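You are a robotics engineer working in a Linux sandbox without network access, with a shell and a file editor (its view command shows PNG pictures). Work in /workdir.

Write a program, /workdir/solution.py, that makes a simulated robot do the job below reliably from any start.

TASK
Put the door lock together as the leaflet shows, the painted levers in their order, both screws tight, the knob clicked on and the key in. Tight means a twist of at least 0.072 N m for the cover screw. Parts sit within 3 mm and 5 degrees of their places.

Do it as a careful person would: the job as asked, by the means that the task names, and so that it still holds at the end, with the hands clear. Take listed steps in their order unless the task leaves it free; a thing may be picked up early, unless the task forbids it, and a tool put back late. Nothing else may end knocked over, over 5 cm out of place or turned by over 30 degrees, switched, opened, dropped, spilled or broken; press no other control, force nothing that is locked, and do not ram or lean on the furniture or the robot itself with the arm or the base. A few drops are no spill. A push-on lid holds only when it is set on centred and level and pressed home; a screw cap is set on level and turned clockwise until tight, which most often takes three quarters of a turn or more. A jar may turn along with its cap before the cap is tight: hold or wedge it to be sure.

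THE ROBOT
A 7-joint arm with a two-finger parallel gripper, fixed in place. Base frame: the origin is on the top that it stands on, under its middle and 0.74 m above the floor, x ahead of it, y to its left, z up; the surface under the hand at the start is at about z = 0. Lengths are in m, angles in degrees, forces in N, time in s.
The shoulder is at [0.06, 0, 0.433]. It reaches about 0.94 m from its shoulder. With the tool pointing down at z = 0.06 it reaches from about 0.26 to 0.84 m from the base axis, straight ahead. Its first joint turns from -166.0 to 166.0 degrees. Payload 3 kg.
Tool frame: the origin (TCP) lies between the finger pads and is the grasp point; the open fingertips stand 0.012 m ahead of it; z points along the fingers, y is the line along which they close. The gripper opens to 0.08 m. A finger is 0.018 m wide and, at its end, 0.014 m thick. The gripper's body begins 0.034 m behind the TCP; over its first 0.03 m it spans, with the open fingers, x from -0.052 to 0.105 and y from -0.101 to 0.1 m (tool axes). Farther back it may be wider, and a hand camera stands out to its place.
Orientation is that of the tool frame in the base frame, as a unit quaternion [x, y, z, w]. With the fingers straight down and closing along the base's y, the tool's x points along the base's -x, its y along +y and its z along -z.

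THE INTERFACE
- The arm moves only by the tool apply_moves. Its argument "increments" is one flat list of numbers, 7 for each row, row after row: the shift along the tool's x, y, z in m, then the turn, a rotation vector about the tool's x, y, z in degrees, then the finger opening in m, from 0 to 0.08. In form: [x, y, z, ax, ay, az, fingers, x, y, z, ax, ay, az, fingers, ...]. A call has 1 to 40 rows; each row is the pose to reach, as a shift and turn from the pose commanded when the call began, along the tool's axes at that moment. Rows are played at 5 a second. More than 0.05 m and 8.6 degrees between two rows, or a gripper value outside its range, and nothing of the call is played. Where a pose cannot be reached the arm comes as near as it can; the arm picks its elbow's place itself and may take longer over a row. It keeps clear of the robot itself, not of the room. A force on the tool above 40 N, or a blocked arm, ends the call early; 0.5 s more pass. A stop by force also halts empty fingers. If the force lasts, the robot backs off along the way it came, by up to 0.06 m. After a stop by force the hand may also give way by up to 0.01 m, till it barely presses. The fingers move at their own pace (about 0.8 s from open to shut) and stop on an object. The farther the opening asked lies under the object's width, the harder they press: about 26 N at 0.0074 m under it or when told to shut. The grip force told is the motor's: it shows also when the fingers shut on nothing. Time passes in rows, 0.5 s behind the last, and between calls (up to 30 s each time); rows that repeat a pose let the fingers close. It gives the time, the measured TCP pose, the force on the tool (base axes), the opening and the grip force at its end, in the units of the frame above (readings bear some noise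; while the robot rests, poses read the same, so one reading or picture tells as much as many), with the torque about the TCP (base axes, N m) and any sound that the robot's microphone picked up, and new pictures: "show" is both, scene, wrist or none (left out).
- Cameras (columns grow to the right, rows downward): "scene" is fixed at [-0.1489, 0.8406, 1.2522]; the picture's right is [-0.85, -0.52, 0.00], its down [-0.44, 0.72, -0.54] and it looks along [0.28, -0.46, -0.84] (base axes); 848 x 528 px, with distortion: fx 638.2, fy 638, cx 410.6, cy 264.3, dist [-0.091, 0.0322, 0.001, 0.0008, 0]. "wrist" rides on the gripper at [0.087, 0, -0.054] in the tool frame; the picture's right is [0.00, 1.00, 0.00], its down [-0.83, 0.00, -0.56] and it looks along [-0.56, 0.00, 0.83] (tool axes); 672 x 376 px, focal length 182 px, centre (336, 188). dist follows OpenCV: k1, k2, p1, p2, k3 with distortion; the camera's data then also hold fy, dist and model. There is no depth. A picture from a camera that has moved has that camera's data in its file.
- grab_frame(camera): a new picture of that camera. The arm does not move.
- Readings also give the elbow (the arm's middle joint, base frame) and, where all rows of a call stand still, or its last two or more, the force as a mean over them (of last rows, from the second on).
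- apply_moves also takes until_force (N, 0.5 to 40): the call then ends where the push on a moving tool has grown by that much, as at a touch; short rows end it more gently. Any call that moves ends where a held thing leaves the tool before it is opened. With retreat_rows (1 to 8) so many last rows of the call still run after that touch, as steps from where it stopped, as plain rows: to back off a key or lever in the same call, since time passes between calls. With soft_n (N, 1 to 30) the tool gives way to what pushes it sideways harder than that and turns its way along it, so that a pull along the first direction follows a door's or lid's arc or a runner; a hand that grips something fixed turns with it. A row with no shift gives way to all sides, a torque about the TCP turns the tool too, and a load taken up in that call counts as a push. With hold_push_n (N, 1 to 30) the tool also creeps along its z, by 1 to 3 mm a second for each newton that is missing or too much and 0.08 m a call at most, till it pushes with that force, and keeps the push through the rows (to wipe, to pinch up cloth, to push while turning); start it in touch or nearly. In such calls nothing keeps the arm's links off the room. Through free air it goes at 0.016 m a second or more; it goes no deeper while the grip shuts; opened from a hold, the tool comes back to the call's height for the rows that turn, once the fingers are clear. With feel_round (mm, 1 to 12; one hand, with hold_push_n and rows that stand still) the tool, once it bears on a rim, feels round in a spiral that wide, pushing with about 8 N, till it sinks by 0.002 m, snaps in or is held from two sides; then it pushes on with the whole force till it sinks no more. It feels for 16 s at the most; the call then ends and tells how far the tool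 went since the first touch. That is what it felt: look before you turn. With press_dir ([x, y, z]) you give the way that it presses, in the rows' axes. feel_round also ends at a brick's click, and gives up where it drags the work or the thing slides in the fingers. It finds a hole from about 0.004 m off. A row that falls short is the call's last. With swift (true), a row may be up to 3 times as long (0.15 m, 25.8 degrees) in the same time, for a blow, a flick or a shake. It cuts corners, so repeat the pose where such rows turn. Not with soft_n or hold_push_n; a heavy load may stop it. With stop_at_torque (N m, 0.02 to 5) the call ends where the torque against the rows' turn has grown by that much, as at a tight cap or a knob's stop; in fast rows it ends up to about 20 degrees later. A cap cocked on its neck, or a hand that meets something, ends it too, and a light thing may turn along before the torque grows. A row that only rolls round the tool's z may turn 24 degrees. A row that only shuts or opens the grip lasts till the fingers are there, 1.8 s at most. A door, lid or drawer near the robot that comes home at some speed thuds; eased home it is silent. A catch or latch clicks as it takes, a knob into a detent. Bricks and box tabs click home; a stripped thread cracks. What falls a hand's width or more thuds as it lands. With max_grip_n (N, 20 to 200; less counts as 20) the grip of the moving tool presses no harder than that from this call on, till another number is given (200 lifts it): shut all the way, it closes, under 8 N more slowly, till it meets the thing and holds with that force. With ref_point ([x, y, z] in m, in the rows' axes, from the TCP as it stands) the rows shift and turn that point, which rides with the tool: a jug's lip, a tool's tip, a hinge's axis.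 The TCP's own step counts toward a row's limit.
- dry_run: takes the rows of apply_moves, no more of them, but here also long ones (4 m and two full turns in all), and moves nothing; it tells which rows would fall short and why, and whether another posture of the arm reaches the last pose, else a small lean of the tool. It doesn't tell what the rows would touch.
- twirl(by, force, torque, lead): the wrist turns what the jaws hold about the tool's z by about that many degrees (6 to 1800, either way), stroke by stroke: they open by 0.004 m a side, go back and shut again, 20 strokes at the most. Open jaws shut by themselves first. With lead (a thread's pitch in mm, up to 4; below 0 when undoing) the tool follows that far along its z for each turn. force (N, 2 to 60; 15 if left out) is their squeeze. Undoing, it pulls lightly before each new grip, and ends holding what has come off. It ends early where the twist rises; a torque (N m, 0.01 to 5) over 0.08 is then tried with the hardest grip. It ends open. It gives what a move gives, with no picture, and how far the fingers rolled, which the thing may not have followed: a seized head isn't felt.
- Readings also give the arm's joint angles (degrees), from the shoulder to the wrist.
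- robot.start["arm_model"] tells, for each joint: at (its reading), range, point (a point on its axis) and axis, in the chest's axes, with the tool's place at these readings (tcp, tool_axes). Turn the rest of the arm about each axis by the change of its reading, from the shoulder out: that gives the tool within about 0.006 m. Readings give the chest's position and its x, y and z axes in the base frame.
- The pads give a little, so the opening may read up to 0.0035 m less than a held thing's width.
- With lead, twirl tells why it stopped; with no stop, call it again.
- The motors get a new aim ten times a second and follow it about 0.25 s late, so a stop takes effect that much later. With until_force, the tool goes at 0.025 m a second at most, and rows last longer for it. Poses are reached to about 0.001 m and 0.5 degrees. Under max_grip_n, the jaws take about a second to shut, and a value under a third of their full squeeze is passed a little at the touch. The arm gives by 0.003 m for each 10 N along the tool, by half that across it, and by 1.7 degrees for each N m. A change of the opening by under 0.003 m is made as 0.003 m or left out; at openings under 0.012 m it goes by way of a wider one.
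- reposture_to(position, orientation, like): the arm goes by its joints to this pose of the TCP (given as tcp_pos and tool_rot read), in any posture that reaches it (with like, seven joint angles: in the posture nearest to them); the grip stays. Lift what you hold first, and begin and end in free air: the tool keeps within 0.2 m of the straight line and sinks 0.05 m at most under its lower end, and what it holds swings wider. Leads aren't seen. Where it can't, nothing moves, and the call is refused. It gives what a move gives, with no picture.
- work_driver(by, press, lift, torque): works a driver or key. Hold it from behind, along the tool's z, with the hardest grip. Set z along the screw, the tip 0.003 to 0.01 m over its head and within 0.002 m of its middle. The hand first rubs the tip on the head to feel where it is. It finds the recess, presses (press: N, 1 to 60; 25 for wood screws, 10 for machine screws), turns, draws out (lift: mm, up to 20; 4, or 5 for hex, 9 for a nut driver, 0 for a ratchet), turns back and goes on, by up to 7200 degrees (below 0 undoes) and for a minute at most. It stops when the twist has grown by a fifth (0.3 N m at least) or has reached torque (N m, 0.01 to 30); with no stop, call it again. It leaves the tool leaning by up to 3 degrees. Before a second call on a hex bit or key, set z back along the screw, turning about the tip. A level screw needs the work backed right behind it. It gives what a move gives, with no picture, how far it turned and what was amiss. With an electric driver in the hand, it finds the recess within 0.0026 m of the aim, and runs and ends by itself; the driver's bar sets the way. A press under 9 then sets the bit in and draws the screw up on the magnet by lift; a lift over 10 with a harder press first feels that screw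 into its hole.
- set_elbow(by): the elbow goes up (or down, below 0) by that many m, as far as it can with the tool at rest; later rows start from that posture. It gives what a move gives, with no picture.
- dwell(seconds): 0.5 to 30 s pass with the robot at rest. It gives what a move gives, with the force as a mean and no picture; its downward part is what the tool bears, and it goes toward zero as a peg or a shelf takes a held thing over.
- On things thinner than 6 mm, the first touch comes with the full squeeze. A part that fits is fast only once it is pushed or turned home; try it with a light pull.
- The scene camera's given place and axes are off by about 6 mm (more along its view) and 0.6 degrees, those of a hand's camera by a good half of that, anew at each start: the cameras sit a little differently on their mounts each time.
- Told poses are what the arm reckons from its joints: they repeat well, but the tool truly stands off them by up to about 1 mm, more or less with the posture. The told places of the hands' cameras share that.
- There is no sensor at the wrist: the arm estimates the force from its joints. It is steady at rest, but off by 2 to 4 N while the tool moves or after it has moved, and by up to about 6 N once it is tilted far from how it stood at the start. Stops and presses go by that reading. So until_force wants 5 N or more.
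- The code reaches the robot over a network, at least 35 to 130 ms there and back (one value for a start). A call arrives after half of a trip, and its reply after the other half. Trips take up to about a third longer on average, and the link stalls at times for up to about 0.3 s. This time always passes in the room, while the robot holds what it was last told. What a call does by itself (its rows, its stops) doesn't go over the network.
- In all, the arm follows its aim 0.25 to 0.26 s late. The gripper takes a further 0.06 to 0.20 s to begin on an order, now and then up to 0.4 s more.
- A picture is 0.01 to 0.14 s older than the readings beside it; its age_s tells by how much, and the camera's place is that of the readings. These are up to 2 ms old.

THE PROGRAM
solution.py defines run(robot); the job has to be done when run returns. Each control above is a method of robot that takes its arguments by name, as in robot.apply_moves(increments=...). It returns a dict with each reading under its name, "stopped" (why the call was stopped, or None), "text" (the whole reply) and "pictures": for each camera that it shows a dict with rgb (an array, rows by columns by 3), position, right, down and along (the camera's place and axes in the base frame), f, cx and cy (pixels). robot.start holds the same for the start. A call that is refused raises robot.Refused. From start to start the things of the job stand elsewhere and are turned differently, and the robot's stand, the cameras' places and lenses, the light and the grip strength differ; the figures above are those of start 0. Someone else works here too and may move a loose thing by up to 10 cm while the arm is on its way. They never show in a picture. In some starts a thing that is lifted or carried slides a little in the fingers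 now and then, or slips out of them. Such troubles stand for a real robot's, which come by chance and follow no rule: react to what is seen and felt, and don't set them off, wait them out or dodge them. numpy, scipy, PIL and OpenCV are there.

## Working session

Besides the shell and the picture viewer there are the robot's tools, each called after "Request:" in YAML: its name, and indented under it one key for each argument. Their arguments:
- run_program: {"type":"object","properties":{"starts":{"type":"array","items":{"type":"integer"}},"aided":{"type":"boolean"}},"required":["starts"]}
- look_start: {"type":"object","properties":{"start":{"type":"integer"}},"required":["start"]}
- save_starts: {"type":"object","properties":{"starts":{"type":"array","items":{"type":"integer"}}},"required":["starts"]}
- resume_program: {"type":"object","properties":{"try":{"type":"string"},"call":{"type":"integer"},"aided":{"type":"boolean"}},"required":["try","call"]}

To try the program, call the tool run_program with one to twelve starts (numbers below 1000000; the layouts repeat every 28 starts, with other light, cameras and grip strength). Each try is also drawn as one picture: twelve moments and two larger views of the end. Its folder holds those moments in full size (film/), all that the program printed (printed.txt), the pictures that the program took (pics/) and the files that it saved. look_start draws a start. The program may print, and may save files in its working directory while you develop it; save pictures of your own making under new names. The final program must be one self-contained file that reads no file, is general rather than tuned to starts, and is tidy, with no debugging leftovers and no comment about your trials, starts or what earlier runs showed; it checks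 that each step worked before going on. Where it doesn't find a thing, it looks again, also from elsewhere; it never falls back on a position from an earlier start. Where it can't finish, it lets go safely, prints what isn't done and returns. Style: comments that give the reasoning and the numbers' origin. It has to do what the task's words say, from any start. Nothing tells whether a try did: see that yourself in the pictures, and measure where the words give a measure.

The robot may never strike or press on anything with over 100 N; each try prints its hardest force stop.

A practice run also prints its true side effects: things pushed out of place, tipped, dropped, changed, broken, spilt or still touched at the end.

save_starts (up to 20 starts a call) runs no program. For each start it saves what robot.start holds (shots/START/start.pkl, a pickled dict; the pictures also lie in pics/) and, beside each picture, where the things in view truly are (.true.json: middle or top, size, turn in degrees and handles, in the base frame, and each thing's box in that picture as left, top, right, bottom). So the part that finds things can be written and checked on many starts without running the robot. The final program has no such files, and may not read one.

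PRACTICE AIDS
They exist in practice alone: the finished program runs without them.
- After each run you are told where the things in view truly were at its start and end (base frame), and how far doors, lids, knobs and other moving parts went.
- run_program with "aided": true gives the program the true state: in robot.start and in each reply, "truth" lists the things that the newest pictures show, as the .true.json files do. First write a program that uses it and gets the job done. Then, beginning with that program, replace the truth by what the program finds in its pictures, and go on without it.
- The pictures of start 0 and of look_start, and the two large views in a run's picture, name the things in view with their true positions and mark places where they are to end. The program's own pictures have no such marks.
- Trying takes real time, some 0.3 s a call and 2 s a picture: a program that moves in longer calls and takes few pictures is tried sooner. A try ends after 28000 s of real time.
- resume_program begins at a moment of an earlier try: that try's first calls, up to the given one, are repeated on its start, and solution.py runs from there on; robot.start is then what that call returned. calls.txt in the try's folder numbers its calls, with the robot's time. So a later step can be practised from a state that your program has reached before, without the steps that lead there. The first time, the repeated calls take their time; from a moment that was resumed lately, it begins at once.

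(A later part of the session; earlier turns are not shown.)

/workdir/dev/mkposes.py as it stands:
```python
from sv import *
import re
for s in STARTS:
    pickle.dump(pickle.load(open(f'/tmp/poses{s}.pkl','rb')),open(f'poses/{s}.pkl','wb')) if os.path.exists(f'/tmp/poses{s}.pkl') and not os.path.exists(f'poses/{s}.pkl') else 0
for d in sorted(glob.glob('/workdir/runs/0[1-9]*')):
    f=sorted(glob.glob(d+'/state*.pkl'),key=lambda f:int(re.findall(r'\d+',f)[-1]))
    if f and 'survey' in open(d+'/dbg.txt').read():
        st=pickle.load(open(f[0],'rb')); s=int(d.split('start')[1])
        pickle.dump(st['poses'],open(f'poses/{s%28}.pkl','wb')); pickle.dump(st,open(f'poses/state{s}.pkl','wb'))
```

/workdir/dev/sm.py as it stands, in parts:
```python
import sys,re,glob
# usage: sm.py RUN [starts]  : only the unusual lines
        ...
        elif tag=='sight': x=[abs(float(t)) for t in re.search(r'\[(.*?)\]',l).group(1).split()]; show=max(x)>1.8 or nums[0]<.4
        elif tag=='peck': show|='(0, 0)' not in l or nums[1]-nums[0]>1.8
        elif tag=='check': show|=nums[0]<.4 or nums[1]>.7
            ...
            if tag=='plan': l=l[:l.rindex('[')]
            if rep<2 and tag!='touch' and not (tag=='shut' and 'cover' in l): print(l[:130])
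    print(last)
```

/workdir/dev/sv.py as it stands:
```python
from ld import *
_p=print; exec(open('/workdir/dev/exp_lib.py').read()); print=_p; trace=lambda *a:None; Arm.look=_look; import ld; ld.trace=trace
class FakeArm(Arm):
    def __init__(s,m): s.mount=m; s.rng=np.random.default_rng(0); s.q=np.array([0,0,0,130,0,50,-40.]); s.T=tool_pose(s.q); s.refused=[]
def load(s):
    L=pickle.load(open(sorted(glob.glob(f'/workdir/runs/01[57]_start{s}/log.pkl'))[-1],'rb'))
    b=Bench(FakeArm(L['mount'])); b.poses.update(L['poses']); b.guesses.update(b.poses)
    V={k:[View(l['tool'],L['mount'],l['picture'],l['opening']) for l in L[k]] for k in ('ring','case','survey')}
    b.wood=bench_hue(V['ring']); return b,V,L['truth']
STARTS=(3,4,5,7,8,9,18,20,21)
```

Request:
run_program:
  starts: [7,14,23,24,15,16,25,27]
  aided: true

```text
start 7: the program ran to its end; ended at 575 s after 344 calls; force stops 0; side effects: none; picture: runs/021_start7/film.png
truly, at the start (base frame, m): deadbolt middle [0.015, 0.31, 0.027], turned 27.0 degrees; red-painted lock lever middle [0.123, 0.362, 0.016], turned -48.0 degrees; blue-painted lock lever middle [0.008, 0.255, 0.016], turned -47.0 degrees; yellow-painted lock lever middle [0.16, 0.396, 0.016], turned -48.0 degrees; green-painted lock lever middle [0.085, 0.326, 0.016], turned -48.0 degrees; orange-painted lock lever middle [0.045, 0.291, 0.016], turned -48.0 degrees; latch bolt middle [0.254, 0.471, 0.009], turned -167.0 degrees; lock cover middle [0.463, -0.214, 0.007], turned -59.0 degrees; bolt keep middle [0.723, -0.243, 0.012], turned 54.0 degrees; follower middle [0.437, 0.169, 0.011], turned 83.0 degrees; latch spring middle [0.311, 0.353, 0.007], turned 99.0 degrees; snib middle [0.559, 0.048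, 0.01], turned -115.0 degrees; square spindle middle [0.564, -0.116, 0.033], turned -39.0 degrees; door key middle [0.601, -0.141, 0.042], turned -39.0 degrees; knob rose middle [0.222, 0.036, 0.005], turned -27.0 degrees; oval door knob middle [0.325, 0.196, 0.024], turned -109.0 degrees
truly, at the end (base frame, m): deadbolt middle [0.015, 0.31, 0.027], turned 27.0 degrees; red-painted lock lever middle [0.123, 0.362, 0.016], turned -48.0 degrees; blue-painted lock lever middle [0.008, 0.255, 0.016], turned -47.0 degrees; yellow-painted lock lever middle [0.16, 0.396, 0.016], turned -48.0 degrees; green-painted lock lever middle [0.085, 0.326, 0.016], turned -48.0 degrees; orange-painted lock lever middle [0.045, 0.291, 0.016], turned -48.0 degrees; latch bolt middle [0.254, 0.471, 0.009], turned -167.0 degrees; lock cover middle [0.374, 0.071, 0.052], turned -45.0 degrees; bolt keep middle [0.723, -0.243, 0.012], turned 54.0 degrees; latch spring middle [0.311, 0.353, 0.007], turned 99.0 degrees; snib middle [0.559, 0.048, 0.01], turned -115.0 degrees; door key middle [0.348, 0.038, 0.062], turned -45.0 degrees; knob rose middle [0.396, 0.073, 0.053], turned 33.0 degrees; cover screw middle [0.435, -0.07, 0.008], turned 107.0 degrees; oval door knob middle [0.396, 0.072, 0.082], turned 135.0 degrees; cross screwdriver middle [0.668, 0.021, 0.101], turned -56.0 degrees

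start 14: the program ran to its end; ended at 395 s after 209 calls; force stops 0; side effects: none; picture: runs/021_start14/film.png
truly, at the start (base frame, m): deadbolt middle [0.283, 0.394, 0.012], turned -88.0 degrees; red-painted lock lever middle [0.299, 0.256, 0.016], turned -48.0 degrees; blue-painted lock lever middle [0.182, 0.151, 0.016], turned -48.0 degrees; yellow-painted lock lever middle [0.335, 0.29, 0.016], turned -48.0 degrees; green-painted lock lever middle [0.26, 0.221, 0.016], turned -48.0 degrees; orange-painted lock lever middle [0.22, 0.185, 0.016], turned -48.0 degrees; latch bolt middle [0.297, -0.112, 0.009], turned 178.0 degrees; lock cover middle [0.564, -0.357, 0.007], turned -67.0 degrees; bolt keep middle [0.721, -0.495, 0.012], turned 64.0 degrees; follower middle [0.357, -0.19, 0.011], turned -154.0 degrees; latch spring middle [0.612, 0.048, 0.007], turned 55.0 degrees; snib middle [0.628, -0.003, 0.01], turned -52.0 degrees; square spindle middle [0.714, -0.264, 0.033], turned -69.0 degrees; door key middle [0.734, -0.304, 0.042], turned -69.0 degrees; knob rose middle [0.489, 0.149, 0.01], turned 119.0 degrees; oval door knob middle [0.157, -0.186, 0.024], turned -49.0 degrees
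truly, at the end (base frame, m): deadbolt middle [0.283, 0.394, 0.012], turned -88.0 degrees; red-painted lock lever middle [0.299, 0.256, 0.016], turned -48.0 degrees; blue-painted lock lever middle [0.182, 0.151, 0.016], turned -48.0 degrees; yellow-painted lock lever middle [0.335, 0.29, 0.016], turned -48.0 degrees; green-painted lock lever middle [0.26, 0.221, 0.016], turned -48.0 degrees; orange-painted lock lever middle [0.22, 0.185, 0.016], turned -48.0 degrees; latch bolt middle [0.297, -0.112, 0.009], turned 178.0 degrees; lock cover middle [0.58, -0.304, 0.016], turned -45.0 degrees; bolt keep middle [0.721, -0.495, 0.012], turned 64.0 degrees; follower middle [0.541, -0.066, 0.036], turned -45.0 degrees; latch spring middle [0.612, 0.048, 0.007], turned 55.0 degrees; snib middle [0.628, -0.003, 0.01], turned -52.0 degrees; square spindle middle [0.714, -0.264, 0.033], turned -69.0 degrees; door key middle [0.734, -0.304, 0.042], turned -69.0 degrees; knob rose middle [0.489, 0.149, 0.01], turned 119.0 degrees; cover screw middle [0.663, -0.02, 0.008], turned 128.0 degrees
truly, parts that move: way bar (green end pushed in: it drives in; red: o slides from -5 (shut) to 5 (open) mm: 5 at the start, 5 to 5 on the way, 5 at the end

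start 23: the program ran to its end; ended at 819 s after 534 calls; force stops 1, the hardest at 40 N; side effects: none; picture: runs/021_start23/film.png
truly, at the start (base frame, m): deadbolt middle [0.399, 0.265, 0.019], turned -137.0 degrees; red-painted lock lever middle [0.349, 0.177, 0.016], turned -105.0 degrees; blue-painted lock lever middle [0.198, 0.218, 0.016], turned -105.0 degrees; yellow-painted lock lever middle [0.398, 0.164, 0.016], turned -105.0 degrees; green-painted lock lever middle [0.299, 0.191, 0.016], turned -105.0 degrees; orange-painted lock lever middle [0.247, 0.205, 0.016], turned -105.0 degrees; latch bolt middle [0.335, 0.104, 0.025], turned 85.0 degrees; lock cover middle [0.155, -0.445, 0.007], turned -90.0 degrees; bolt keep middle [0.264, -0.641, 0.012], turned -92.0 degrees; follower middle [0.489, 0.119, 0.011], turned -42.0 degrees; latch spring middle [0.163, -0.186, 0.007], turned -161.0 degrees; snib middle [0.457, -0.095, 0.01], turned -4.0 degrees; square spindle middle [0.39, -0.46, 0.033], turned -89.0 degrees; door key middle [0.395, -0.505, 0.042], turned -89.0 degrees; knob rose middle [0.204, -0.095, 0.005], turned 167.0 degrees; cover screw middle [0.339, -0.527, 0.008], turned 139.0 degrees
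truly, at the end (base frame, m): deadbolt middle [0.399, 0.265, 0.019], turned -137.0 degrees; red-painted lock lever middle [0.349, 0.177, 0.016], turned -105.0 degrees; blue-painted lock lever middle [0.198, 0.218, 0.016], turned -105.0 degrees; yellow-painted lock lever middle [0.398, 0.164, 0.016], turned -105.0 degrees; green-painted lock lever middle [0.299, 0.191, 0.016], turned -105.0 degrees; orange-painted lock lever middle [0.247, 0.205, 0.016], turned -105.0 degrees; latch bolt middle [0.335, 0.104, 0.025], turned 85.0 degrees; lock cover middle [0.315, -0.214, 0.052], turned -90.0 degrees; bolt keep middle [0.315, -0.315, 0.036], turned -90.0 degrees; latch spring middle [0.163, -0.186, 0.007], turned -161.0 degrees; snib middle [0.457, -0.095, 0.01], turned -4.0 degrees; door key middle [0.271, -0.219, 0.062], turned -90.0 degrees; knob rose middle [0.33, -0.229, 0.053], turned -180.0 degrees; cover screw middle [0.333, -0.153, 0.048], turned 91.0 degrees; cover screw middle [0.331, -0.275, 0.048], turned -68.0 degrees; oval door knob middle [0.331, -0.229, 0.082], turned -90.0 degrees

start 24: the program ran to its end; ended at 938 s after 592 calls; force stops 0; side effects: deadbolt is still touched; picture: runs/021_start24/film.png
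truly, at the start (base frame, m): deadbolt middle [0.347, -0.017, 0.028], turned 54.0 degrees; red-painted lock lever middle [0.352, 0.106, 0.016], turned -94.0 degrees; blue-painted lock lever middle [0.196, 0.116, 0.016], turned -94.0 degrees; yellow-painted lock lever middle [0.402, 0.103, 0.016], turned -94.0 degrees; green-painted lock lever middle [0.3, 0.109, 0.016], turned -94.0 degrees; orange-painted lock lever middle [0.247, 0.113, 0.016], turned -94.0 degrees; latch bolt middle [0.474, 0.066, 0.012], turned -20.0 degrees; lock cover middle [0.138, -0.525, 0.007], turned -124.0 degrees; bolt keep middle [0.288, -0.771, 0.012], turned 85.0 degrees; follower middle [0.396, -0.245, 0.011], turned 26.0 degrees; latch spring middle [0.377, -0.195, 0.007], turned 13.0 degrees; snib middle [0.385, -0.136, 0.01], turned 137.0 degrees; square spindle middle [0.337, -0.508, 0.033], turned -110.0 degrees; door key middle [0.325, -0.552, 0.042], turned -110.0 degrees; knob rose middle [0.34, -0.036, 0.011], turned -94.0 degrees; cover screw middle [0.36, -0.664, 0.008], turned 163.0 degrees
truly, at the end (base frame, m): deadbolt middle [0.099, -0.52, 0.033], turned 90.0 degrees; red-painted lock lever middle [0.352, 0.106, 0.016], turned -94.0 degrees; yellow-painted lock lever middle [0.402, 0.103, 0.016], turned -94.0 degrees; latch bolt middle [0.474, 0.066, 0.012], turned -20.0 degrees; lock cover middle [0.265, -0.264, 0.052], turned -90.0 degrees; bolt keep middle [0.265, -0.364, 0.036], turned -90.0 degrees; latch spring middle [0.377, -0.195, 0.007], turned 13.0 degrees; snib middle [0.385, -0.136, 0.01], turned 137.0 degrees; square spindle middle [0.22, -0.469, 0.028], turned -104.0 degrees; oval door knob middle [0.031, -0.233, 0.024], turned -99.0 degrees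; pin block middle [0.341, -0.498, 0.012], turned -110.0 degrees; tool block middle [0.475, -0.547, 0.035], turned -100.0 degrees; electric cross screwdriver shaft middle [0.467, -0.589, 0.055], turned to 0.0 degrees (shut 0.0, open 360.0); way bar (green end pushed in: it drives in; red: o middle [0.462, -0.589, 0.108], slid to 0.005 (shut -0.005, open 0.005); cross screwdriver middle [0.482, -0.507, 0.101], turned -100.0 degrees; electric cross screwdriver middle [0.466, -0.59, 0.159], turned -100.0 degrees
truly, parts that move: electric cross screwdriver shaft turns from 0 (shut) to 360 (open) degrees: 0 at the start, 0 to 0 on the way, 0 at the end; way bar (green end pushed in: it drives in; red: o slides from -5 (shut) to 5 (open) mm: 5 at the start, 5 to 5 on the way, 5 at the end

start 15: the program ran to its end; ended at 217 s after 118 calls; force stops 0; side effects: none; picture: runs/021_start15/film.png
truly, at the start (base frame, m): deadbolt middle [0.324, 0.429, 0.027], turned 128.0 degrees; red-painted lock lever middle [0.351, 0.436, 0.016], turned -89.0 degrees; blue-painted lock lever middle [0.194, 0.433, 0.016], turned -89.0 degrees; yellow-painted lock lever middle [0.401, 0.437, 0.016], turned -89.0 degrees; green-painted lock lever middle [0.299, 0.435, 0.016], turned -89.0 degrees; orange-painted lock lever middle [0.246, 0.435, 0.016], turned -89.0 degrees; latch bolt middle [0.167, 0.461, 0.021], turned -14.0 degrees; lock cover middle [0.208, -0.162, 0.007], turned -120.0 degrees; bolt keep middle [0.252, -0.335, 0.012], turned -90.0 degrees; follower middle [0.431, -0.007, 0.011], turned -97.0 degrees; latch spring middle [0.19, 0.532, 0.007], turned 53.0 degrees; snib middle [0.451, 0.13, 0.01], turned 30.0 degrees; square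 spindle middle [0.359, -0.196, 0.033], turned -102.0 degrees; door key middle [0.354, -0.241, 0.042], turned -102.0 degrees; knob rose middle [0.027, 0.264, 0.005], turned -19.0 degrees; cover screw middle [0.307, -0.391, 0.008], turned 74.0 degrees
truly, at the end (base frame, m): deadbolt middle [0.324, 0.429, 0.027], turned 128.0 degrees; red-painted lock lever middle [0.351, 0.436, 0.016], turned -89.0 degrees; blue-painted lock lever middle [0.194, 0.433, 0.016], turned -89.0 degrees; yellow-painted lock lever middle [0.401, 0.437, 0.016], turned -89.0 degrees; green-painted lock lever middle [0.299, 0.435, 0.016], turned -89.0 degrees; orange-painted lock lever middle [0.246, 0.435, 0.016], turned -89.0 degrees; latch bolt middle [0.167, 0.461, 0.021], turned -14.0 degrees; lock cover middle [0.208, -0.162, 0.007], turned -120.0 degrees; bolt keep middle [0.252, -0.335, 0.012], turned -90.0 degrees; follower middle [0.431, -0.007, 0.011], turned -97.0 degrees; latch spring middle [0.19, 0.532, 0.007], turned 53.0 degrees; snib middle [0.451, 0.13, 0.01], turned 30.0 degrees; square spindle middle [0.359, -0.196, 0.033], turned -102.0 degrees; door key middle [0.354, -0.241, 0.042], turned -102.0 degrees; knob rose middle [0.027, 0.264, 0.005], turned -19.0 degrees; oval door knob middle [0.345, 0.241, 0.03], turned -171.0 degrees

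start 16: the program ran to its end; ended at 245 s after 137 calls; force stops 0; side effects: none; picture: runs/021_start16/film.png
truly, at the start (base frame, m): deadbolt middle [0.405, 0.521, 0.027], turned 177.0 degrees; red-painted lock lever middle [0.371, 0.542, 0.016], turned -90.0 degrees; blue-painted lock lever middle [0.214, 0.542, 0.016], turned -90.0 degrees; yellow-painted lock lever middle [0.422, 0.542, 0.016], turned -90.0 degrees; green-painted lock lever middle [0.319, 0.542, 0.016], turned -90.0 degrees; orange-painted lock lever middle [0.266, 0.542, 0.016], turned -90.0 degrees; latch bolt middle [0.176, 0.497, 0.012], turned 114.0 degrees; lock cover middle [0.218, -0.065, 0.007], turned -103.0 degrees; bolt keep middle [0.362, -0.286, 0.012], turned 19.0 degrees; follower middle [0.437, 0.041, 0.011], turned 16.0 degrees; latch spring middle [0.41, 0.301, 0.007], turned -6.0 degrees; snib middle [0.116, 0.283, 0.01], turned -149.0 degrees; square spindle middle [0.378, -0.084, 0.033], turned -84.0 degrees; door key middle [0.386, -0.128, 0.042], turned -84.0 degrees; knob rose middle [0.268, 0.657, 0.005], turned -147.0 degrees; cover screw middle [0.321, -0.116, 0.008], turned -33.0 degrees
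truly, at the end (base frame, m): deadbolt middle [0.405, 0.521, 0.027], turned 177.0 degrees; red-painted lock lever middle [0.371, 0.542, 0.016], turned -90.0 degrees; blue-painted lock lever middle [0.214, 0.542, 0.016], turned -90.0 degrees; yellow-painted lock lever middle [0.422, 0.542, 0.016], turned -90.0 degrees; green-painted lock lever middle [0.319, 0.542, 0.016], turned -90.0 degrees; orange-painted lock lever middle [0.266, 0.542, 0.016], turned -90.0 degrees; latch bolt middle [0.176, 0.497, 0.012], turned 114.0 degrees; lock cover middle [0.218, -0.065, 0.007], turned -103.0 degrees; bolt keep middle [0.362, -0.286, 0.012], turned 19.0 degrees; follower middle [0.437, 0.041, 0.011], turned 16.0 degrees; latch spring middle [0.41, 0.301, 0.007], turned -6.0 degrees; snib middle [0.116, 0.283, 0.01], turned -149.0 degrees; square spindle middle [0.378, -0.084, 0.033], turned -84.0 degrees; door key middle [0.386, -0.128, 0.042], turned -84.0 degrees; knob rose middle [0.268, 0.657, 0.005], turned -147.0 degrees; cover screw middle [0.244, -0.015, 0.011], turned -40.0 degrees

start 25: the program ran to its end; ended at 213 s after 122 calls; force stops 0; side effects: none; picture: runs/021_start25/film.png
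truly, at the start (base frame, m): deadbolt middle [0.153, 0.509, 0.023], turned -106.0 degrees; red-painted lock lever middle [0.311, 0.731, 0.016], turned -84.0 degrees; blue-painted lock lever middle [0.155, 0.716, 0.016], turned -84.0 degrees; yellow-painted lock lever middle [0.361, 0.736, 0.016], turned -84.0 degrees; green-painted lock lever middle [0.259, 0.726, 0.016], turned -84.0 degrees; orange-painted lock lever middle [0.206, 0.721, 0.016], turned -84.0 degrees; latch bolt middle [0.273, 0.574, 0.019], turned 177.0 degrees; lock cover middle [0.254, 0.147, 0.007], turned -85.0 degrees; bolt keep middle [0.411, -0.075, 0.012], turned 96.0 degrees; follower middle [0.424, 0.365, 0.011], turned 155.0 degrees; latch spring middle [0.457, 0.246, 0.007], turned -60.0 degrees; snib middle [0.468, 0.455, 0.01], turned -178.0 degrees; square spindle middle [0.375, 0.13, 0.033], turned -90.0 degrees; door key middle [0.379, 0.085, 0.042], turned -90.0 degrees; knob rose middle [0.133, 0.458, 0.005], turned -134.0 degrees; cover screw middle [0.261, 0.039, 0.008], turned 100.0 degrees
truly, at the end (base frame, m): deadbolt middle [0.153, 0.509, 0.023], turned -106.0 degrees; red-painted lock lever middle [0.311, 0.731, 0.016], turned -84.0 degrees; blue-painted lock lever middle [0.155, 0.716, 0.016], turned -84.0 degrees; yellow-painted lock lever middle [0.361, 0.736, 0.016], turned -84.0 degrees; green-painted lock lever middle [0.259, 0.726, 0.016], turned -84.0 degrees; orange-painted lock lever middle [0.206, 0.721, 0.016], turned -84.0 degrees; latch bolt middle [0.273, 0.574, 0.019], turned 177.0 degrees; lock cover middle [0.254, 0.147, 0.007], turned -85.0 degrees; follower middle [0.424, 0.365, 0.011], turned 155.0 degrees; latch spring middle [0.457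, 0.246, 0.007], turned -60.0 degrees; snib middle [0.468, 0.455, 0.01], turned -178.0 degrees; square spindle middle [0.375, 0.13, 0.033], turned -90.0 degrees; door key middle [0.379, 0.085, 0.042], turned -90.0 degrees; knob rose middle [0.133, 0.458, 0.005], turned -134.0 degrees; cover screw middle [0.261, 0.039, 0.008], turned 100.0 degrees; cover screw middle [0.292, 0.128, 0.011], turned 88.0 degrees

start 27: the program ran to its end; ended at 219 s after 118 calls; force stops 0; side effects: none; picture: runs/021_start27/film.png
truly, at the start (base frame, m): deadbolt middle [0.253, 0.505, 0.027], turned -74.0 degrees; red-painted lock lever middle [0.371, 0.542, 0.016], turned -90.0 degrees; blue-painted lock lever middle [0.212, 0.542, 0.016], turned -87.0 degrees; yellow-painted lock lever middle [0.422, 0.542, 0.016], turned -90.0 degrees; green-painted lock lever middle [0.319, 0.542, 0.016], turned -90.0 degrees; orange-painted lock lever middle [0.266, 0.541, 0.022], turned -91.0 degrees; latch bolt middle [0.375, 0.538, 0.026], turned -88.0 degrees; lock cover middle [0.233, -0.082, 0.007], turned -83.0 degrees; bolt keep middle [0.289, -0.318, 0.012], turned 173.0 degrees; follower middle [0.271, 0.304, 0.011], turned -41.0 degrees; latch spring middle [0.129, 0.436, 0.007], turned 44.0 degrees; snib middle [0.436, 0.049, 0.01], turned -163.0 degrees; square spindle middle [0.37, -0.078, 0.033], turned -99.0 degrees; door key middle [0.367, -0.123, 0.042], turned -99.0 degrees; knob rose middle [0.44, 0.648, 0.005], turned -118.0 degrees; cover screw middle [0.293, -0.148, 0.011], turned 91.0 degrees
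truly, at the end (base frame, m): deadbolt middle [0.253, 0.505, 0.027], turned -74.0 degrees; red-painted lock lever middle [0.371, 0.542, 0.016], turned -90.0 degrees; blue-painted lock lever middle [0.212, 0.542, 0.016], turned -87.0 degrees; yellow-painted lock lever middle [0.422, 0.542, 0.016], turned -90.0 degrees; green-painted lock lever middle [0.319, 0.542, 0.016], turned -90.0 degrees; orange-painted lock lever middle [0.266, 0.541, 0.022], turned -91.0 degrees; latch bolt middle [0.375, 0.538, 0.026], turned -88.0 degrees; lock cover middle [0.233, -0.082, 0.007], turned -83.0 degrees; bolt keep middle [0.289, -0.318, 0.012], turned 173.0 degrees; follower middle [0.271, 0.304, 0.011], turned -41.0 degrees; latch spring middle [0.129, 0.436, 0.007], turned 44.0 degrees; snib middle [0.436, 0.049, 0.01], turned -163.0 degrees; square spindle middle [0.37, -0.078, 0.033], turned -99.0 degrees; door key middle [0.367, -0.123, 0.042], turned -99.0 degrees; knob rose middle [0.44, 0.648, 0.005], turned -118.0 degrees; cover screw middle [0.293, -0.148, 0.011], turned 91.0 degrees
```

```bash
cd /workdir/dev; python3 mkposes.py; python3 - <<'E'
s=open('sm.py').read()
s=s.replace("""show|='(0, 0)' not in l or nums[1]-nums[0]>1.8""","""x=[float(t) for t in re.findall(r'\\[(.*?)\\]',l)[1].split()]; show|='[0 0 0]' not in l or x[2]-nums[0]>2.2""").replace("rep<2 and","rep<int(os.environ.get('REP',2)) and").replace("import sys,","import os,sys,")
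open('sm.py','w').write(s)
E
REP=8 python3 sm.py 021
```

```text
== 7 layout 7
22 pinch 0 0 3.5 60 39.6 37.0 5.5 tilt 1 1 39.6 [1.7 0.5 -4.7]
34 pinch 0 0 2.6 200 39.6 36.8 6.3 tilt 1 1 39.6 [1.2 0.4 -4.7]
46 pinch 15 0 2.8 60 39.6 37.3 5.38 tilt 44 44 39.6 [0.8 -0.4 -5.3]
58 pinch 15 -2 2.8 200 39.6 37.0 5.98 tilt 41 41 39.6 [0.4 1.3 -5.4]
70 pinch 30 0 2.8 200 39.6 36.6 3.21 tilt 35 35 39.6 [1.4 -0.2 -4.7]
82 pinch 30 -3 2.8 200 39.6 36.9 5.81 tilt 0 0 0.0 [-0.1 0.3 -0.2]
94 pinch -15 0 2.8 200 39.6 37.2 2.98 tilt 0 0 39.6 [-2.4 1.7 -5.5]
106 pinch 42 -2 2.8 200 39.6 36.6 2.96 tilt 35 35 39.6 [0.6 0.2 -6.6]
234 inspect spindle 3 0.89 vs [-0.6 0.3 0.2 -3.2 0]
241 standoff spindle 0.68 vs [0.3 -0.1 0.2 -3.1 0]
277 plan rose 32.35 40.0 54.0 [] True 
287 shut rose 37.9 40.0 37.1
336 peck knob [0 0 0] [-0.6 0 2.3] 0.0 True vs [0.2 0.3 1.3 0 0.1]
337 pushed 40N
343 FITTED knob t=932 cpu=16 sim=574 mem=215
== 14 layout 14
191 cover: the part slipped out of the fingers.
205 standoff cover 0.09 vs [-29.9 72.6 19.5 -0.4 8.2]
205 cover: the cover is no longer where it was.
208 GAVE UP cover no way on with the cover
170 FITTED follower t=557 cpu=57 sim=333 mem=275
== 15 layout 15
118 survey blue l:0.75 green :0.71

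== 16 layout 16
135 survey driver:0.79 spring:0.73

== 23 layout 23
122 survey driver:0.78
152 peck follower [0 0 0] [-0.6 -0.5 3.9] 0.0 True vs [0.4 0.4 0.2 -0.1 0.2]
154 peck follower [0.2 0 0] [0.2 -0.2 0.4] 0.0 True vs [0.7 0.3 0.7 0.1 -0.4]
190 peck cover [0 0 0] [0.4 -0.3 3] 0.0 True vs [-0.3 0.5 -0.5 -0.1 0.2]
192 peck cover [-0.4 0 0] [0 -0.6 1.2] 0.0 True vs [0.5 -0.1 -0.1 0.1 0.3]
271 peck second screw [0 0 0] [0.9 -0.3 7.6] 0.0 True 
273 peck second screw [-0.2 0 0] [-0.5 0.2 0.9] 0.0 True 
308 sight 0.78 [-0.6 0.3 2 0 0 -0.1]
394 peck spindle [0 0 0] [0.4 -0.7 22.4] 0.0 True vs [-1.1 0 0 0.4 -0.4]
396 peck spindle [-0.2 0.2 0] [-1.1 0.2 -0.1] 0.0 True vs [-0.9 -0.2 -0.5 0.8 0.3]
418 plan rose 32.47 0.0 0.0 [] None 
429 dragged rose [-62.5 75.7 -0.3 -0.1 0 0] 40N
441 plan rose 26.02 0.0 0.0 [] None 
449 dragged rose [-0.5 0.1 0.3 -0.1 -0.2 0.3] None vs [1.3 0.9 0.5 0 0]
471 shut rose 38.0 40.0 25.0
526 peck knob [0 0 0] [0.6 0 4] 0.0 True vs []
527 pushed 40N
533 FITTED knob t=1269 cpu=81 sim=819 mem=269
== 24 layout 24
115 survey driver:0.76 spring:0.77
133 standoff follower 0.03 vs [15.4 93.3 0.4 -20.3 0]
133 follower: the follower is no longer where it was.
143 inspect follower 3 0.29 vs [-19.6 114 -0.4 107.3 0]
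223 peck cover [0.6 0 0] [0.7 -0.4 2.7] 0.0 True vs [-0.8 -0.3 -0.1 0.5 0.3]
225 peck cover [0.4 0.4 0] [0.5 0.3 2.8] 0.0 True vs [-0.5 -0.5 -0.1 0.5 0.1]
227 peck cover [-1 0 0] [-1 0.1 0.2] 0.0 True vs [-0.3 0 -0.6 0.5 0.1]
234 check cover 0.78 0.77 [0.2 -0.4 0.1 0.1 0 -0.3] vs [-0.8 0.8 -0.8 0.1 0.1]
292 down second screw [0.4 0.1 2.5 0.1 0.3 0.2] 2 False
308 peck second screw [0 0 0] [-0.9 -0.2 7.7] 0.0 True 
310 peck second screw [0.2 0 0] [0 0.2 7.6] 0.0 True 
312 peck second screw [0.6 -0.2 0] [0.9 0.1 7.5] 0.0 True 
314 peck second screw [0 -0.6 0] [0.1 -0.4 7.7] 0.0 True 
316 peck second screw [-0.6 0.6 0] [-0.9 0.2 7.6] 0.0 True 
321 peck second screw [0.4 0.8 0] [-0.5 0.5 7.5] 0.0 True 
323 peck second screw [0.6 0.8 0] [0.5 0.4 7.3] 0.0 True 
325 peck second screw [0.8 -0.8 0] [1.1 -0.1 7.5] 0.0 True 
450 watch spindle 0.49 0.49 [0 0 0 0 0 0] vs [-0.9 0.2 7.5 1.8 -1]
457 watch spindle 0.69 0.69 [0 -0.2 0 0 0 -0.1] vs [-0.6 0 7.7 1.1 -0.7]
459 watch spindle 0.69 0.69 [0 -0.1 0 0 0 0] vs [-0.9 -0.8 7.9 1.7 -0.9]
461 peck spindle [0 0 0] [-0.5 0.4 8] 0.0 True vs [-0.5 -1.1 7.4 0.8 -0.8]
463 peck spindle [0.2 -0.2 0] [0.8 0.1 8.2] 0.0 True vs [-0.8 -0.8 7.6 0.7 0.2]
465 peck spindle [0 -0.2 0] [-0.4 -0.4 8.2] 0.0 True vs [-0.4 -0.4 7.6 0.2 0.2]
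467 peck spindle [0.4 -0.4 0] [0.5 -0.4 8.1] 0.0 True vs [-1.3 -0.4 7.5 0.7 0.2]
469 peck spindle [0.2 0.6 0] [0.5 1.1 8] 0.0 True vs [-0.4 -0.7 7.4 0.1 -0.7]
509 spindle: the spindle would not go into its seat.
517 watch spindle 0.54 0.54 [0 0 0.1 0 0 0] vs [-1.6 -0.2 7.1 -0.2 -0.9]
544 spindle: the part slipped out of the fingers.
545 GAVE UP spindle no way on with the spindle
566 plan deadbolt 7.1 29.6 43.6 [] False 
589 Traceback (most recent call last):
     2236, in late KeyboardInterrupt: watchdog
430 FITTED key t=1112 cpu=74 sim=703 mem=248
== 25 layout 25
122 survey driver:0.79 knob:0.74

== 27 layout 27
118 survey red le:0.64 follow:0.75 spring:0.53
```

```bash
cd /workdir/runs; sed -n 14,22p 021_start7/trace.txt | cut -c1-260; sed -n 38,44p 021_start7/trace.txt | cut -c1-260;  tail -12 021_start14/dbg.txt | cut -c1-150; grep "second screw\|twirl" 021_start24/dbg.txt | cut -c1-140 | head -30; grep "spindle" 021_start24/dbg.txt | grep -v peck | cut -c1-140
```

```text
14 4.6s apply_moves {'increments': (6, [0.0, -0.0, 0.0, 0.0, -0.0, 0.0, 0.0]), 'max_grip_n': 60} -> t=24.8 p=[0.4201, -0.1956, 0.021] F=[-1.5, -0.5, 0.2] w=0.0396 q=[-22, 42, 2, 140, 48, -2, 81]  
15 5.0s apply_moves {'increments': (9, [0.2, -0.0, -64.5, 0.3, -0.0, -0.1, 0.0])} -> t=27.2 p=[0.4205, -0.1958, 0.0852] F=[0.4, 0.1, -4.8] w=0.0396 q=[-10, 30, -10, 146, 44, 7, 87]  
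16 2.3s apply_moves {'increments': (1, [0.0, 0.0, 0.0, 0.0, -0.0, -0.0, 0.0]), 'show': 'wrist'} -> t=28.1 p=[0.4206, -0.1958, 0.085] F=[0.2, -0.2, -4.5] w=0.0396 q=[-10, 30, -10, 146, 44, 7, 87]  
17 10.4s dwell {'seconds': 6} -> t=34.7 p=[0.4206, -0.1958, 0.085] F=[0.3, -0.2, -4.5] w=0.0396 q=[-10, 30, -10, 146, 44, 7, 87]  
18 3.2s apply_moves {'increments': (1, [-0.0, 0.0, 0.0, 0.0, -0.0, -0.0, 0.0]), 'show': 'wrist'} -> t=35.5 p=[0.4206, -0.1958, 0.085] F=[0.2, 0.0, -4.5] w=0.0396 q=[-10, 30, -10, 146, 44, 7, 87]  
19 7.5s apply_moves {'increments': (18, [-0.0, 1.1, 69.4, -0.5, 0.2, -0.2, 0.0]), 'until_force': 8} -> t=39.9 p=[0.4213, -0.1964, 0.0211] F=[-1.0, -0.3, -3.1] w=0.0396 q=[-22, 42, 2, 139, 49, -2, 79] stopped in row 18: the force on the tool changed by as much 
20 2.8s apply_moves {'increments': (3, [-0.0, 0.0, 0.0, 0.0, 0.0, -0.0, 53.0])} -> t=41.3 p=[0.4213, -0.1962, 0.0211] F=[-0.7, -0.3, 0.0] w=0.0526 q=[-22, 42, 2, 139, 49, -2, 79]  
21 1.5s apply_moves {'increments': (3, [-0.0, -0.6, -64.4, 0.4, -0.2, 0.4, 53.0])} -> t=42.6 p=[0.421, -0.1954, 0.0855] F=[-0.1, -0.4, -0.1] w=0.0526 q=[-9, 30, -10, 146, 45, 7, 86]  
22 1.7s apply_moves {'increments': (1, [0.0, 0.0, 0.0, -0.0, -0.0, -0.0, 53.0]), 'show': 'wrist'} -> t=43.4 p=[0.4209, -0.1956, 0.0851] F=[-0.8, -0.8, 0.1] w=0.0526 q=[-9, 30, -10, 146, 45, 7, 86]  
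38 4.3s apply_moves {'increments': (6, [-0.0, 0.0, 0.0, -0.0, -0.0, 0.0, 0.0]), 'max_grip_n': 60} -> t=75.8 p=[0.421, -0.2024, 0.0221] F=[-1.5, 0.3, 1.1] w=0.0396 q=[-64, 50, 36, 137, 65, -14, 42]  
39 4.6s apply_moves {'increments': (9, [16.0, -1.6, -62.1, 0.2, 0.1, -0.0, 0.0])} -> t=78.2 p=[0.4198, -0.2009, 0.0864] F=[-0.8, 0.6, -5.2] w=0.0398 q=[-52, 32, 26, 144, 66, 0, 51]  
40 3.3s apply_moves {'increments': (1, [0.0, 0.0, -0.0, 0.0, 0.0, -0.0, 0.0]), 'show': 'wrist'} -> t=79.0 p=[0.4199, -0.201, 0.0868] F=[-1.1, 0.0, -4.4] w=0.0396 q=[-52, 32, 26, 144, 67, 0, 50]  
41 9.7s dwell {'seconds': 6} -> t=85.7 p=[0.42, -0.2011, 0.0868] F=[-0.7, -0.1, -3.9] w=0.0396 q=[-52, 32, 26, 144, 67, 0, 51]  
42 3.2s apply_moves {'increments': (1, [0.0, 0.0, -0.0, -0.0, -0.0, 0.0, 0.0]), 'show': 'wrist'} -> t=86.5 p=[0.42, -0.2011, 0.0868] F=[-0.7, -0.1, -4.2] w=0.0396 q=[-52, 32, 26, 144, 66, 0, 51]  
43 7.1s apply_moves {'increments': (18, [-17.8, 1.2, 67.9, -0.2, 0.0, -0.2, 0.0]), 'until_force': 8} -> t=90.8 p=[0.4205, -0.2024, 0.0225] F=[-1.7, -0.3, -3.1] w=0.0396 q=[-63, 50, 35, 137, 66, -13, 41] stopped in row 18: the force on the tool changed by as mu
44 3.7s apply_moves {'increments': (3, [0.0, -0.0, -0.0, -0.0, 0.0, 0.0, 53.0])} -> t=92.5 p=[0.4205, -0.2026, 0.0227] F=[-0.9, -0.8, 0.5] w=0.0528 q=[-63, 50, 35, 137, 66, -13, 41]  
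178 plan cover 0.06 12.0 26.0 [] True [-29 -27 15.5 0 0 -180]
183 standoff cover 0.89 vs [0.6 0.2 -0.1 -0.4 0.1]
185 down cover [0.4 -0.1 -0.3 0.2 0 0] 0 False
187 shut cover 13.9 12.0 39.9
187 held cover 0.85 vs [0.1 0.4 -0.1 -0.4 0.3]
190 watch cover 0.86 0.86 [0 0 0.1 0.1 0.1 0] vs [0.2 -0.1 0.4 -0.4 0.4]
191 cover: the part slipped out of the fingers.
200 inspect cover 4 1.12 vs [0.2 0.3 0.5 -0.5 0.2]
200 plan cover 0.08 12.0 26.0 [] True [-29 -27 15.5 0 0 0]
205 standoff cover 0.09 vs [-29.9 72.6 19.5 -0.4 8.2]
205 cover: the cover is no longer where it was.
208 GAVE UP cover no way on with the cover
283 inspect second screw 3 0.93 vs [137.9 -222.8 -40 0 0]
283 plan second screw 6.69 8.6 22.6 [] True [3.9 0 24.4 0 -15 0]
290 standoff second screw 0.62 vs [137.6 -222.6 -40 0 0]
292 down second screw [0.4 0.1 2.5 0.1 0.3 0.2] 2 False
294 shut second screw 8.2 8.6 40.1
294 held second screw 0.59 vs [137.9 -222.4 -40 0 0]
297 watch second screw 0.62 0.62 [0 0 0.1 0 0 0] vs [137.6 -222 48 0 0]
304 watch second screw 0.63 0.63 [0 0 -0.1 0 0 0] vs [-3.5 -121.8 27.9 0 0.1]
306 watch second screw 0.61 0.61 [0 0 -0.1 0 0 0] vs [-3.3 -122 11.2 0 0.1]
308 peck second screw [0 0 0] [-0.9 -0.2 7.7] 0.0 True vs [-3 -122.3 7.9 0 0.4]
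310 peck second screw [0.2 0 0] [0 0.2 7.6] 0.0 True vs [-4 -122 7.8 0 0.4]
312 peck second screw [0.6 -0.2 0] [0.9 0.1 7.5] 0.0 True vs [-4.7 -121.6 7.7 0 0.3]
314 peck second screw [0 -0.6 0] [0.1 -0.4 7.7] 0.0 True vs [-3.8 -121.6 7.9 0 0.3]
316 peck second screw [-0.6 0.6 0] [-0.9 0.2 7.6] 0.0 True vs [-3.3 -122.4 7.9 0 0.4]
319 watch second screw 0.65 0.65 [0 0 -0.1 0 0 0] vs [-4.8 -121.7 11.4 0 0.4]
321 peck second screw [0.4 0.8 0] [-0.5 0.5 7.5] 0.0 True vs [-3.5 -122.8 7.9 0 0.4]
323 peck second screw [0.6 0.8 0] [0.5 0.4 7.3] 0.0 True vs [-4.3 -122.2 7.7 0 0.3]
325 peck second screw [0.8 -0.8 0] [1.1 -0.1 7.5] 0.0 True vs [-4.7 -121.2 8 0 0.5]
327 peck second screw [-0.4 -1 0] [-0.6 -1.6 7.4] 0.0 True vs [-2.3 -121 7.8 0 0.3]
329 peck second screw [0.6 -1 0] [0.4 -0.7 7.4] 0.0 True vs [-3.7 -121.1 7.9 0 0.4]
332 watch second screw 0.63 0.63 [0 0 -0.1 0 0 0] vs [-4.4 -121.7 11.3 0 0.3]
334 peck second screw [0.2 1.2 0] [-0.3 0.6 7.5] 0.0 True vs [-3.9 -122.6 7.8 0 0.3]
336 peck second screw [-0.6 -0.8 0] [-0.9 -0.4 7.3] 0.0 True vs [-2.7 -122 7.6 0 0.3]
338 peck second screw [1 1 0] [1.6 1.2 7.6] 0.0 True vs [-5.7 -122.1 7.9 0 0.2]
340 peck second screw [-1.8 0.4 0] [-2.3 -0.3 0.5] 0.0 True vs [-1.7 -122.8 0.8 0 0.3]
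341 watch second screw 0.41 0.41 [0 0 0.2 0 0 0] vs [-1.9 -122.6 0.8 0 0.2]
347 check second screw 0.63 0.32 [0.5 0.3 0.2 0 0 0] vs [-3 -122.3 0.5 0 0]
347 FITTED second screw t=875 cpu=70 sim=582 mem=248
    if s in(7,14,23,24): steps(j,['follower','cover','first screw','second screw','keep','key','spindle','rose','knob'] if s!=7 else ['follo
438 inspect spindle 3 0.81 vs [-0.8 0.2 -0.3 2 0]
438 plan spindle 5.11 8.0 22.0 [] True [0 0 50 0 0 180]
443 standoff spindle 0.56 vs [-1.1 0.2 -0.3 1.8 0]
445 down spindle [0.8 -0.5 -0.3 0 0 -0.1] 0 False
447 shut spindle 7.3 8.0 40.3
447 held spindle 0.7 vs [-1 -0.1 -0.3 1.8 0]
450 watch spindle 0.49 0.49 [0 0 0 0 0 0] vs [-0.9 0.2 7.5 1.8 -1]
457 watch spindle 0.69 0.69 [0 -0.2 0 0 0 -0.1] vs [-0.6 0 7.7 1.1 -0.7]
459 watch spindle 0.69 0.69 [0 -0.1 0 0 0 0] vs [-0.9 -0.8 7.9 1.7 -0.9]
472 watch spindle 0.63 0.63 [0 0 -0.1 0 0 0] vs [-1.5 -0.2 7.5 -0.1 -0.7]
485 watch spindle 0.71 0.71 [0 0 -0.2 0 0 0] vs [-1.3 -1 8.5 0 0.1]
498 watch spindle 0.7 0.7 [0 0 0.2 0 0 0] vs [-2.1 -0.1 7.5 0.1 -1.8]
509 spindle: the spindle would not go into its seat.
517 watch spindle 0.54 0.54 [0 0 0.1 0 0 0] vs [-1.6 -0.2 7.1 -0.2 -0.9]
529 inspect spindle 3 1.08 vs [-0.4 0.1 0.1 1.2 0]
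529 plan spindle 5.11 8.0 22.0 [] True [0 0 50 0 0 90]
535 standoff spindle 0.79 vs [-0.2 0.7 0.1 1.3 0]
537 down spindle [-0.3 0.1 0.1 0 0.1 0.1] 0 False
539 shut spindle 7.1 8.0 40.5
539 held spindle 0.75 vs [-0.2 0.6 0.1 1.3 0]
542 watch spindle 0.76 0.76 [0 0 0 0 0 0] vs [-0.4 0.9 0.2 1.2 0]
544 spindle: the part slipped out of the fingers.
545 GAVE UP spindle no way on with the spindle
    if s in(7,14,23,24): steps(j,['follower','cover','first screw','second screw','keep','key','spindle','rose','knob'] if s!=7 else ['follo
```

```bash
cd /workdir/dev; python3 lg.py 021 24:447,450,450-,459,304,306,306-,319 14:187,205,205-
```

```text
(no output)
```

View /workdir/v/a.png

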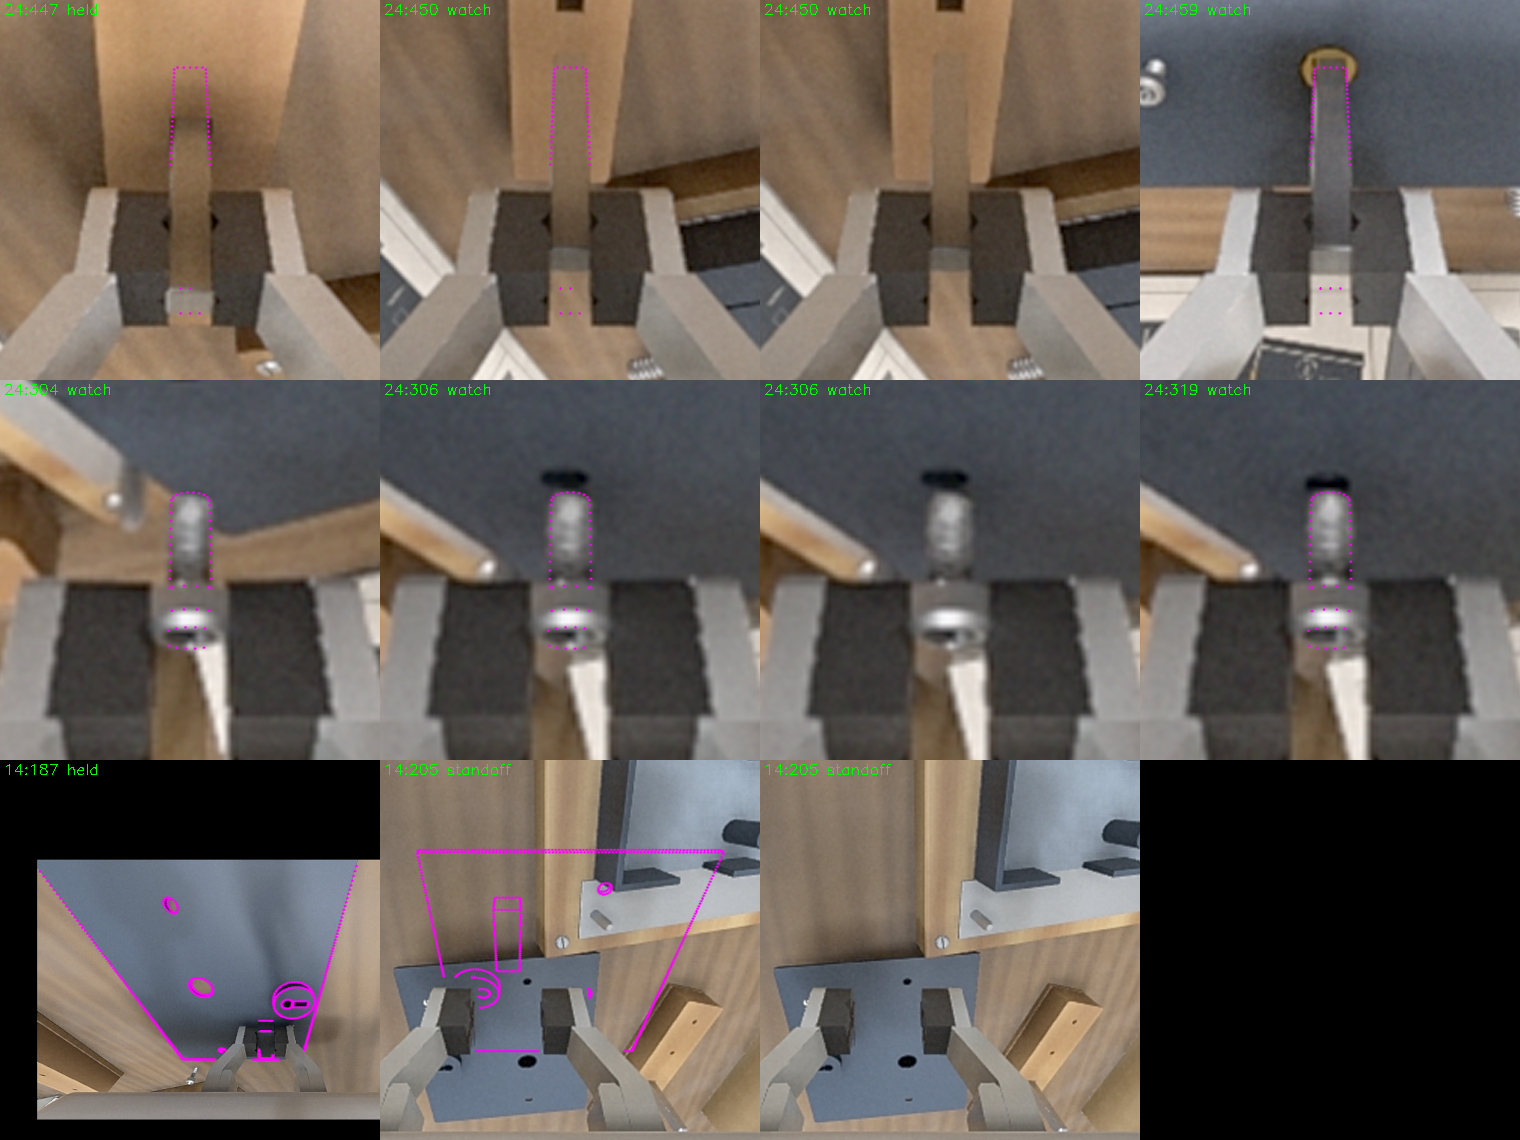

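```bash
cd /workdir/runs; for d in 018* 019* 020* 021*; do n=$(grep -c " held " $d/dbg.txt); [ $n -gt 0 ] && echo "$d takes $n slips: $(grep 'slipped out' $d/dbg.txt | cut -d: -f1 | tr '\n' ',') moved: $(grep 'no longer' $d/dbg.txt | cut -d: -f1| tr '\n' ',') grip $(grep -m1 ' shut ' $d/dbg.txt | awk '{print $NF}')"; done; grep -B3 -A1 -h "thud" 0{18,19,20,21}*/trace.txt | grep -v dry_run | sed 's/{.*}//; s/F=.*w=/w=/; s/q=\[[^]]*\]//' | cut -c1-170 | head -40
```

```text
018_start1 takes 14 slips: 446 green lever, moved:  grip 31.1
018_start10 takes 13 slips:  moved:  grip 31.2
018_start12 takes 12 slips:  moved:  grip 28.8
018_start17 takes 12 slips: 356 yellow lever, moved: 153 follower, grip 45.6
019_start0 takes 13 slips: 872 first screw, moved:  grip 26.1
019_start11 takes 13 slips:  moved:  grip 31.0
019_start13 takes 15 slips:  moved:  grip 38.7
019_start19 takes 18 slips:  moved:  grip 31.3
019_start2 takes 17 slips: 268 deadbolt,509 yellow lever, moved:  grip 31.6
019_start22 takes 21 slips:  moved:  grip 37.7
019_start26 takes 21 slips: 525 cover, moved: 763 first screw, grip 31.0
019_start5 takes 17 slips: 445 While freeing the hand,594 orange lever, moved: 718 latch bolt, grip 28.9
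019_start6 takes 11 slips:  moved: 429 snib, grip 38.2
019_start7 takes 14 slips:  moved:  grip 36.8
020_start1 takes 4 slips:  moved:  grip 31.0
020_start17 takes 7 slips: 136 cover,202 keep, moved: 218 keep, grip 45.1
020_start7 takes 4 slips:  moved:  grip 37.0
021_start14 takes 2 slips: 191 cover, moved: 205 cover, grip 39.9
021_start23 takes 9 slips:  moved:  grip 25.0
021_start24 takes 9 slips: 544 spindle, moved: 133 follower, grip 40.1
021_start7 takes 6 slips:  moved:  grip 36.8
265 1.4s apply_moves  -> t=441.8 p=[0.6176, -0.3635, 0.1116] w=0.0359   
266 2.1s apply_moves  -> t=442.6 p=[0.6176, -0.3635, 0.1118] w=0.0359   
267 4.1s reposture_to  -> t=444.9 p=[0.6276, -0.3834, 0.2521] w=0.0359   
268 2.8s reposture_to  -> t=447.1 p=[0.5827, -0.4092, 0.3774] w=0.0  the held thing left the tool; the commanded pose is now the measured one heard: thud, thud
269 0.7s apply_moves  -> t=447.9 p=[0.5827, -0.4092, 0.3772] w=0.0   
--
507 3.7s reposture_to  -> t=797.4 p=[0.4373, 0.3656, 0.1274] w=0.0281   
REFUSED reposture_to  it found no way there; nothing moved
508 3.2s reposture_to  -> t=799.0 p=[0.3882, 0.2597, 0.1448] w=0.0281   
509 4.5s reposture_to  -> t=800.8 p=[0.2991, 0.1413, 0.1824] w=0.0  the held thing left the tool; the commanded pose is now the measured one heard: thud
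510 0.8s apply_moves  -> t=801.6 p=[0.2991, 0.1414, 0.1825] w=0.0   
--
541 1.4s apply_moves  -> t=864.6 p=[0.2002, -0.4995, 0.113] w=0.0071   
542 2.3s apply_moves  -> t=865.5 p=[0.2, -0.4997, 0.1127] w=0.0071   
543 1.9s reposture_to  -> t=866.6 p=[0.1999, -0.4993, 0.1688] w=0.0071   
544 3.0s reposture_to  -> t=868.7 p=[0.2218, -0.4664, 0.1663] w=0.0  the held thing left the tool; the commanded pose is now the measured one heard: thud
545 1.0s apply_moves  -> t=869.5 p=[0.2217, -0.4665, 0.1663] w=0.0   
```

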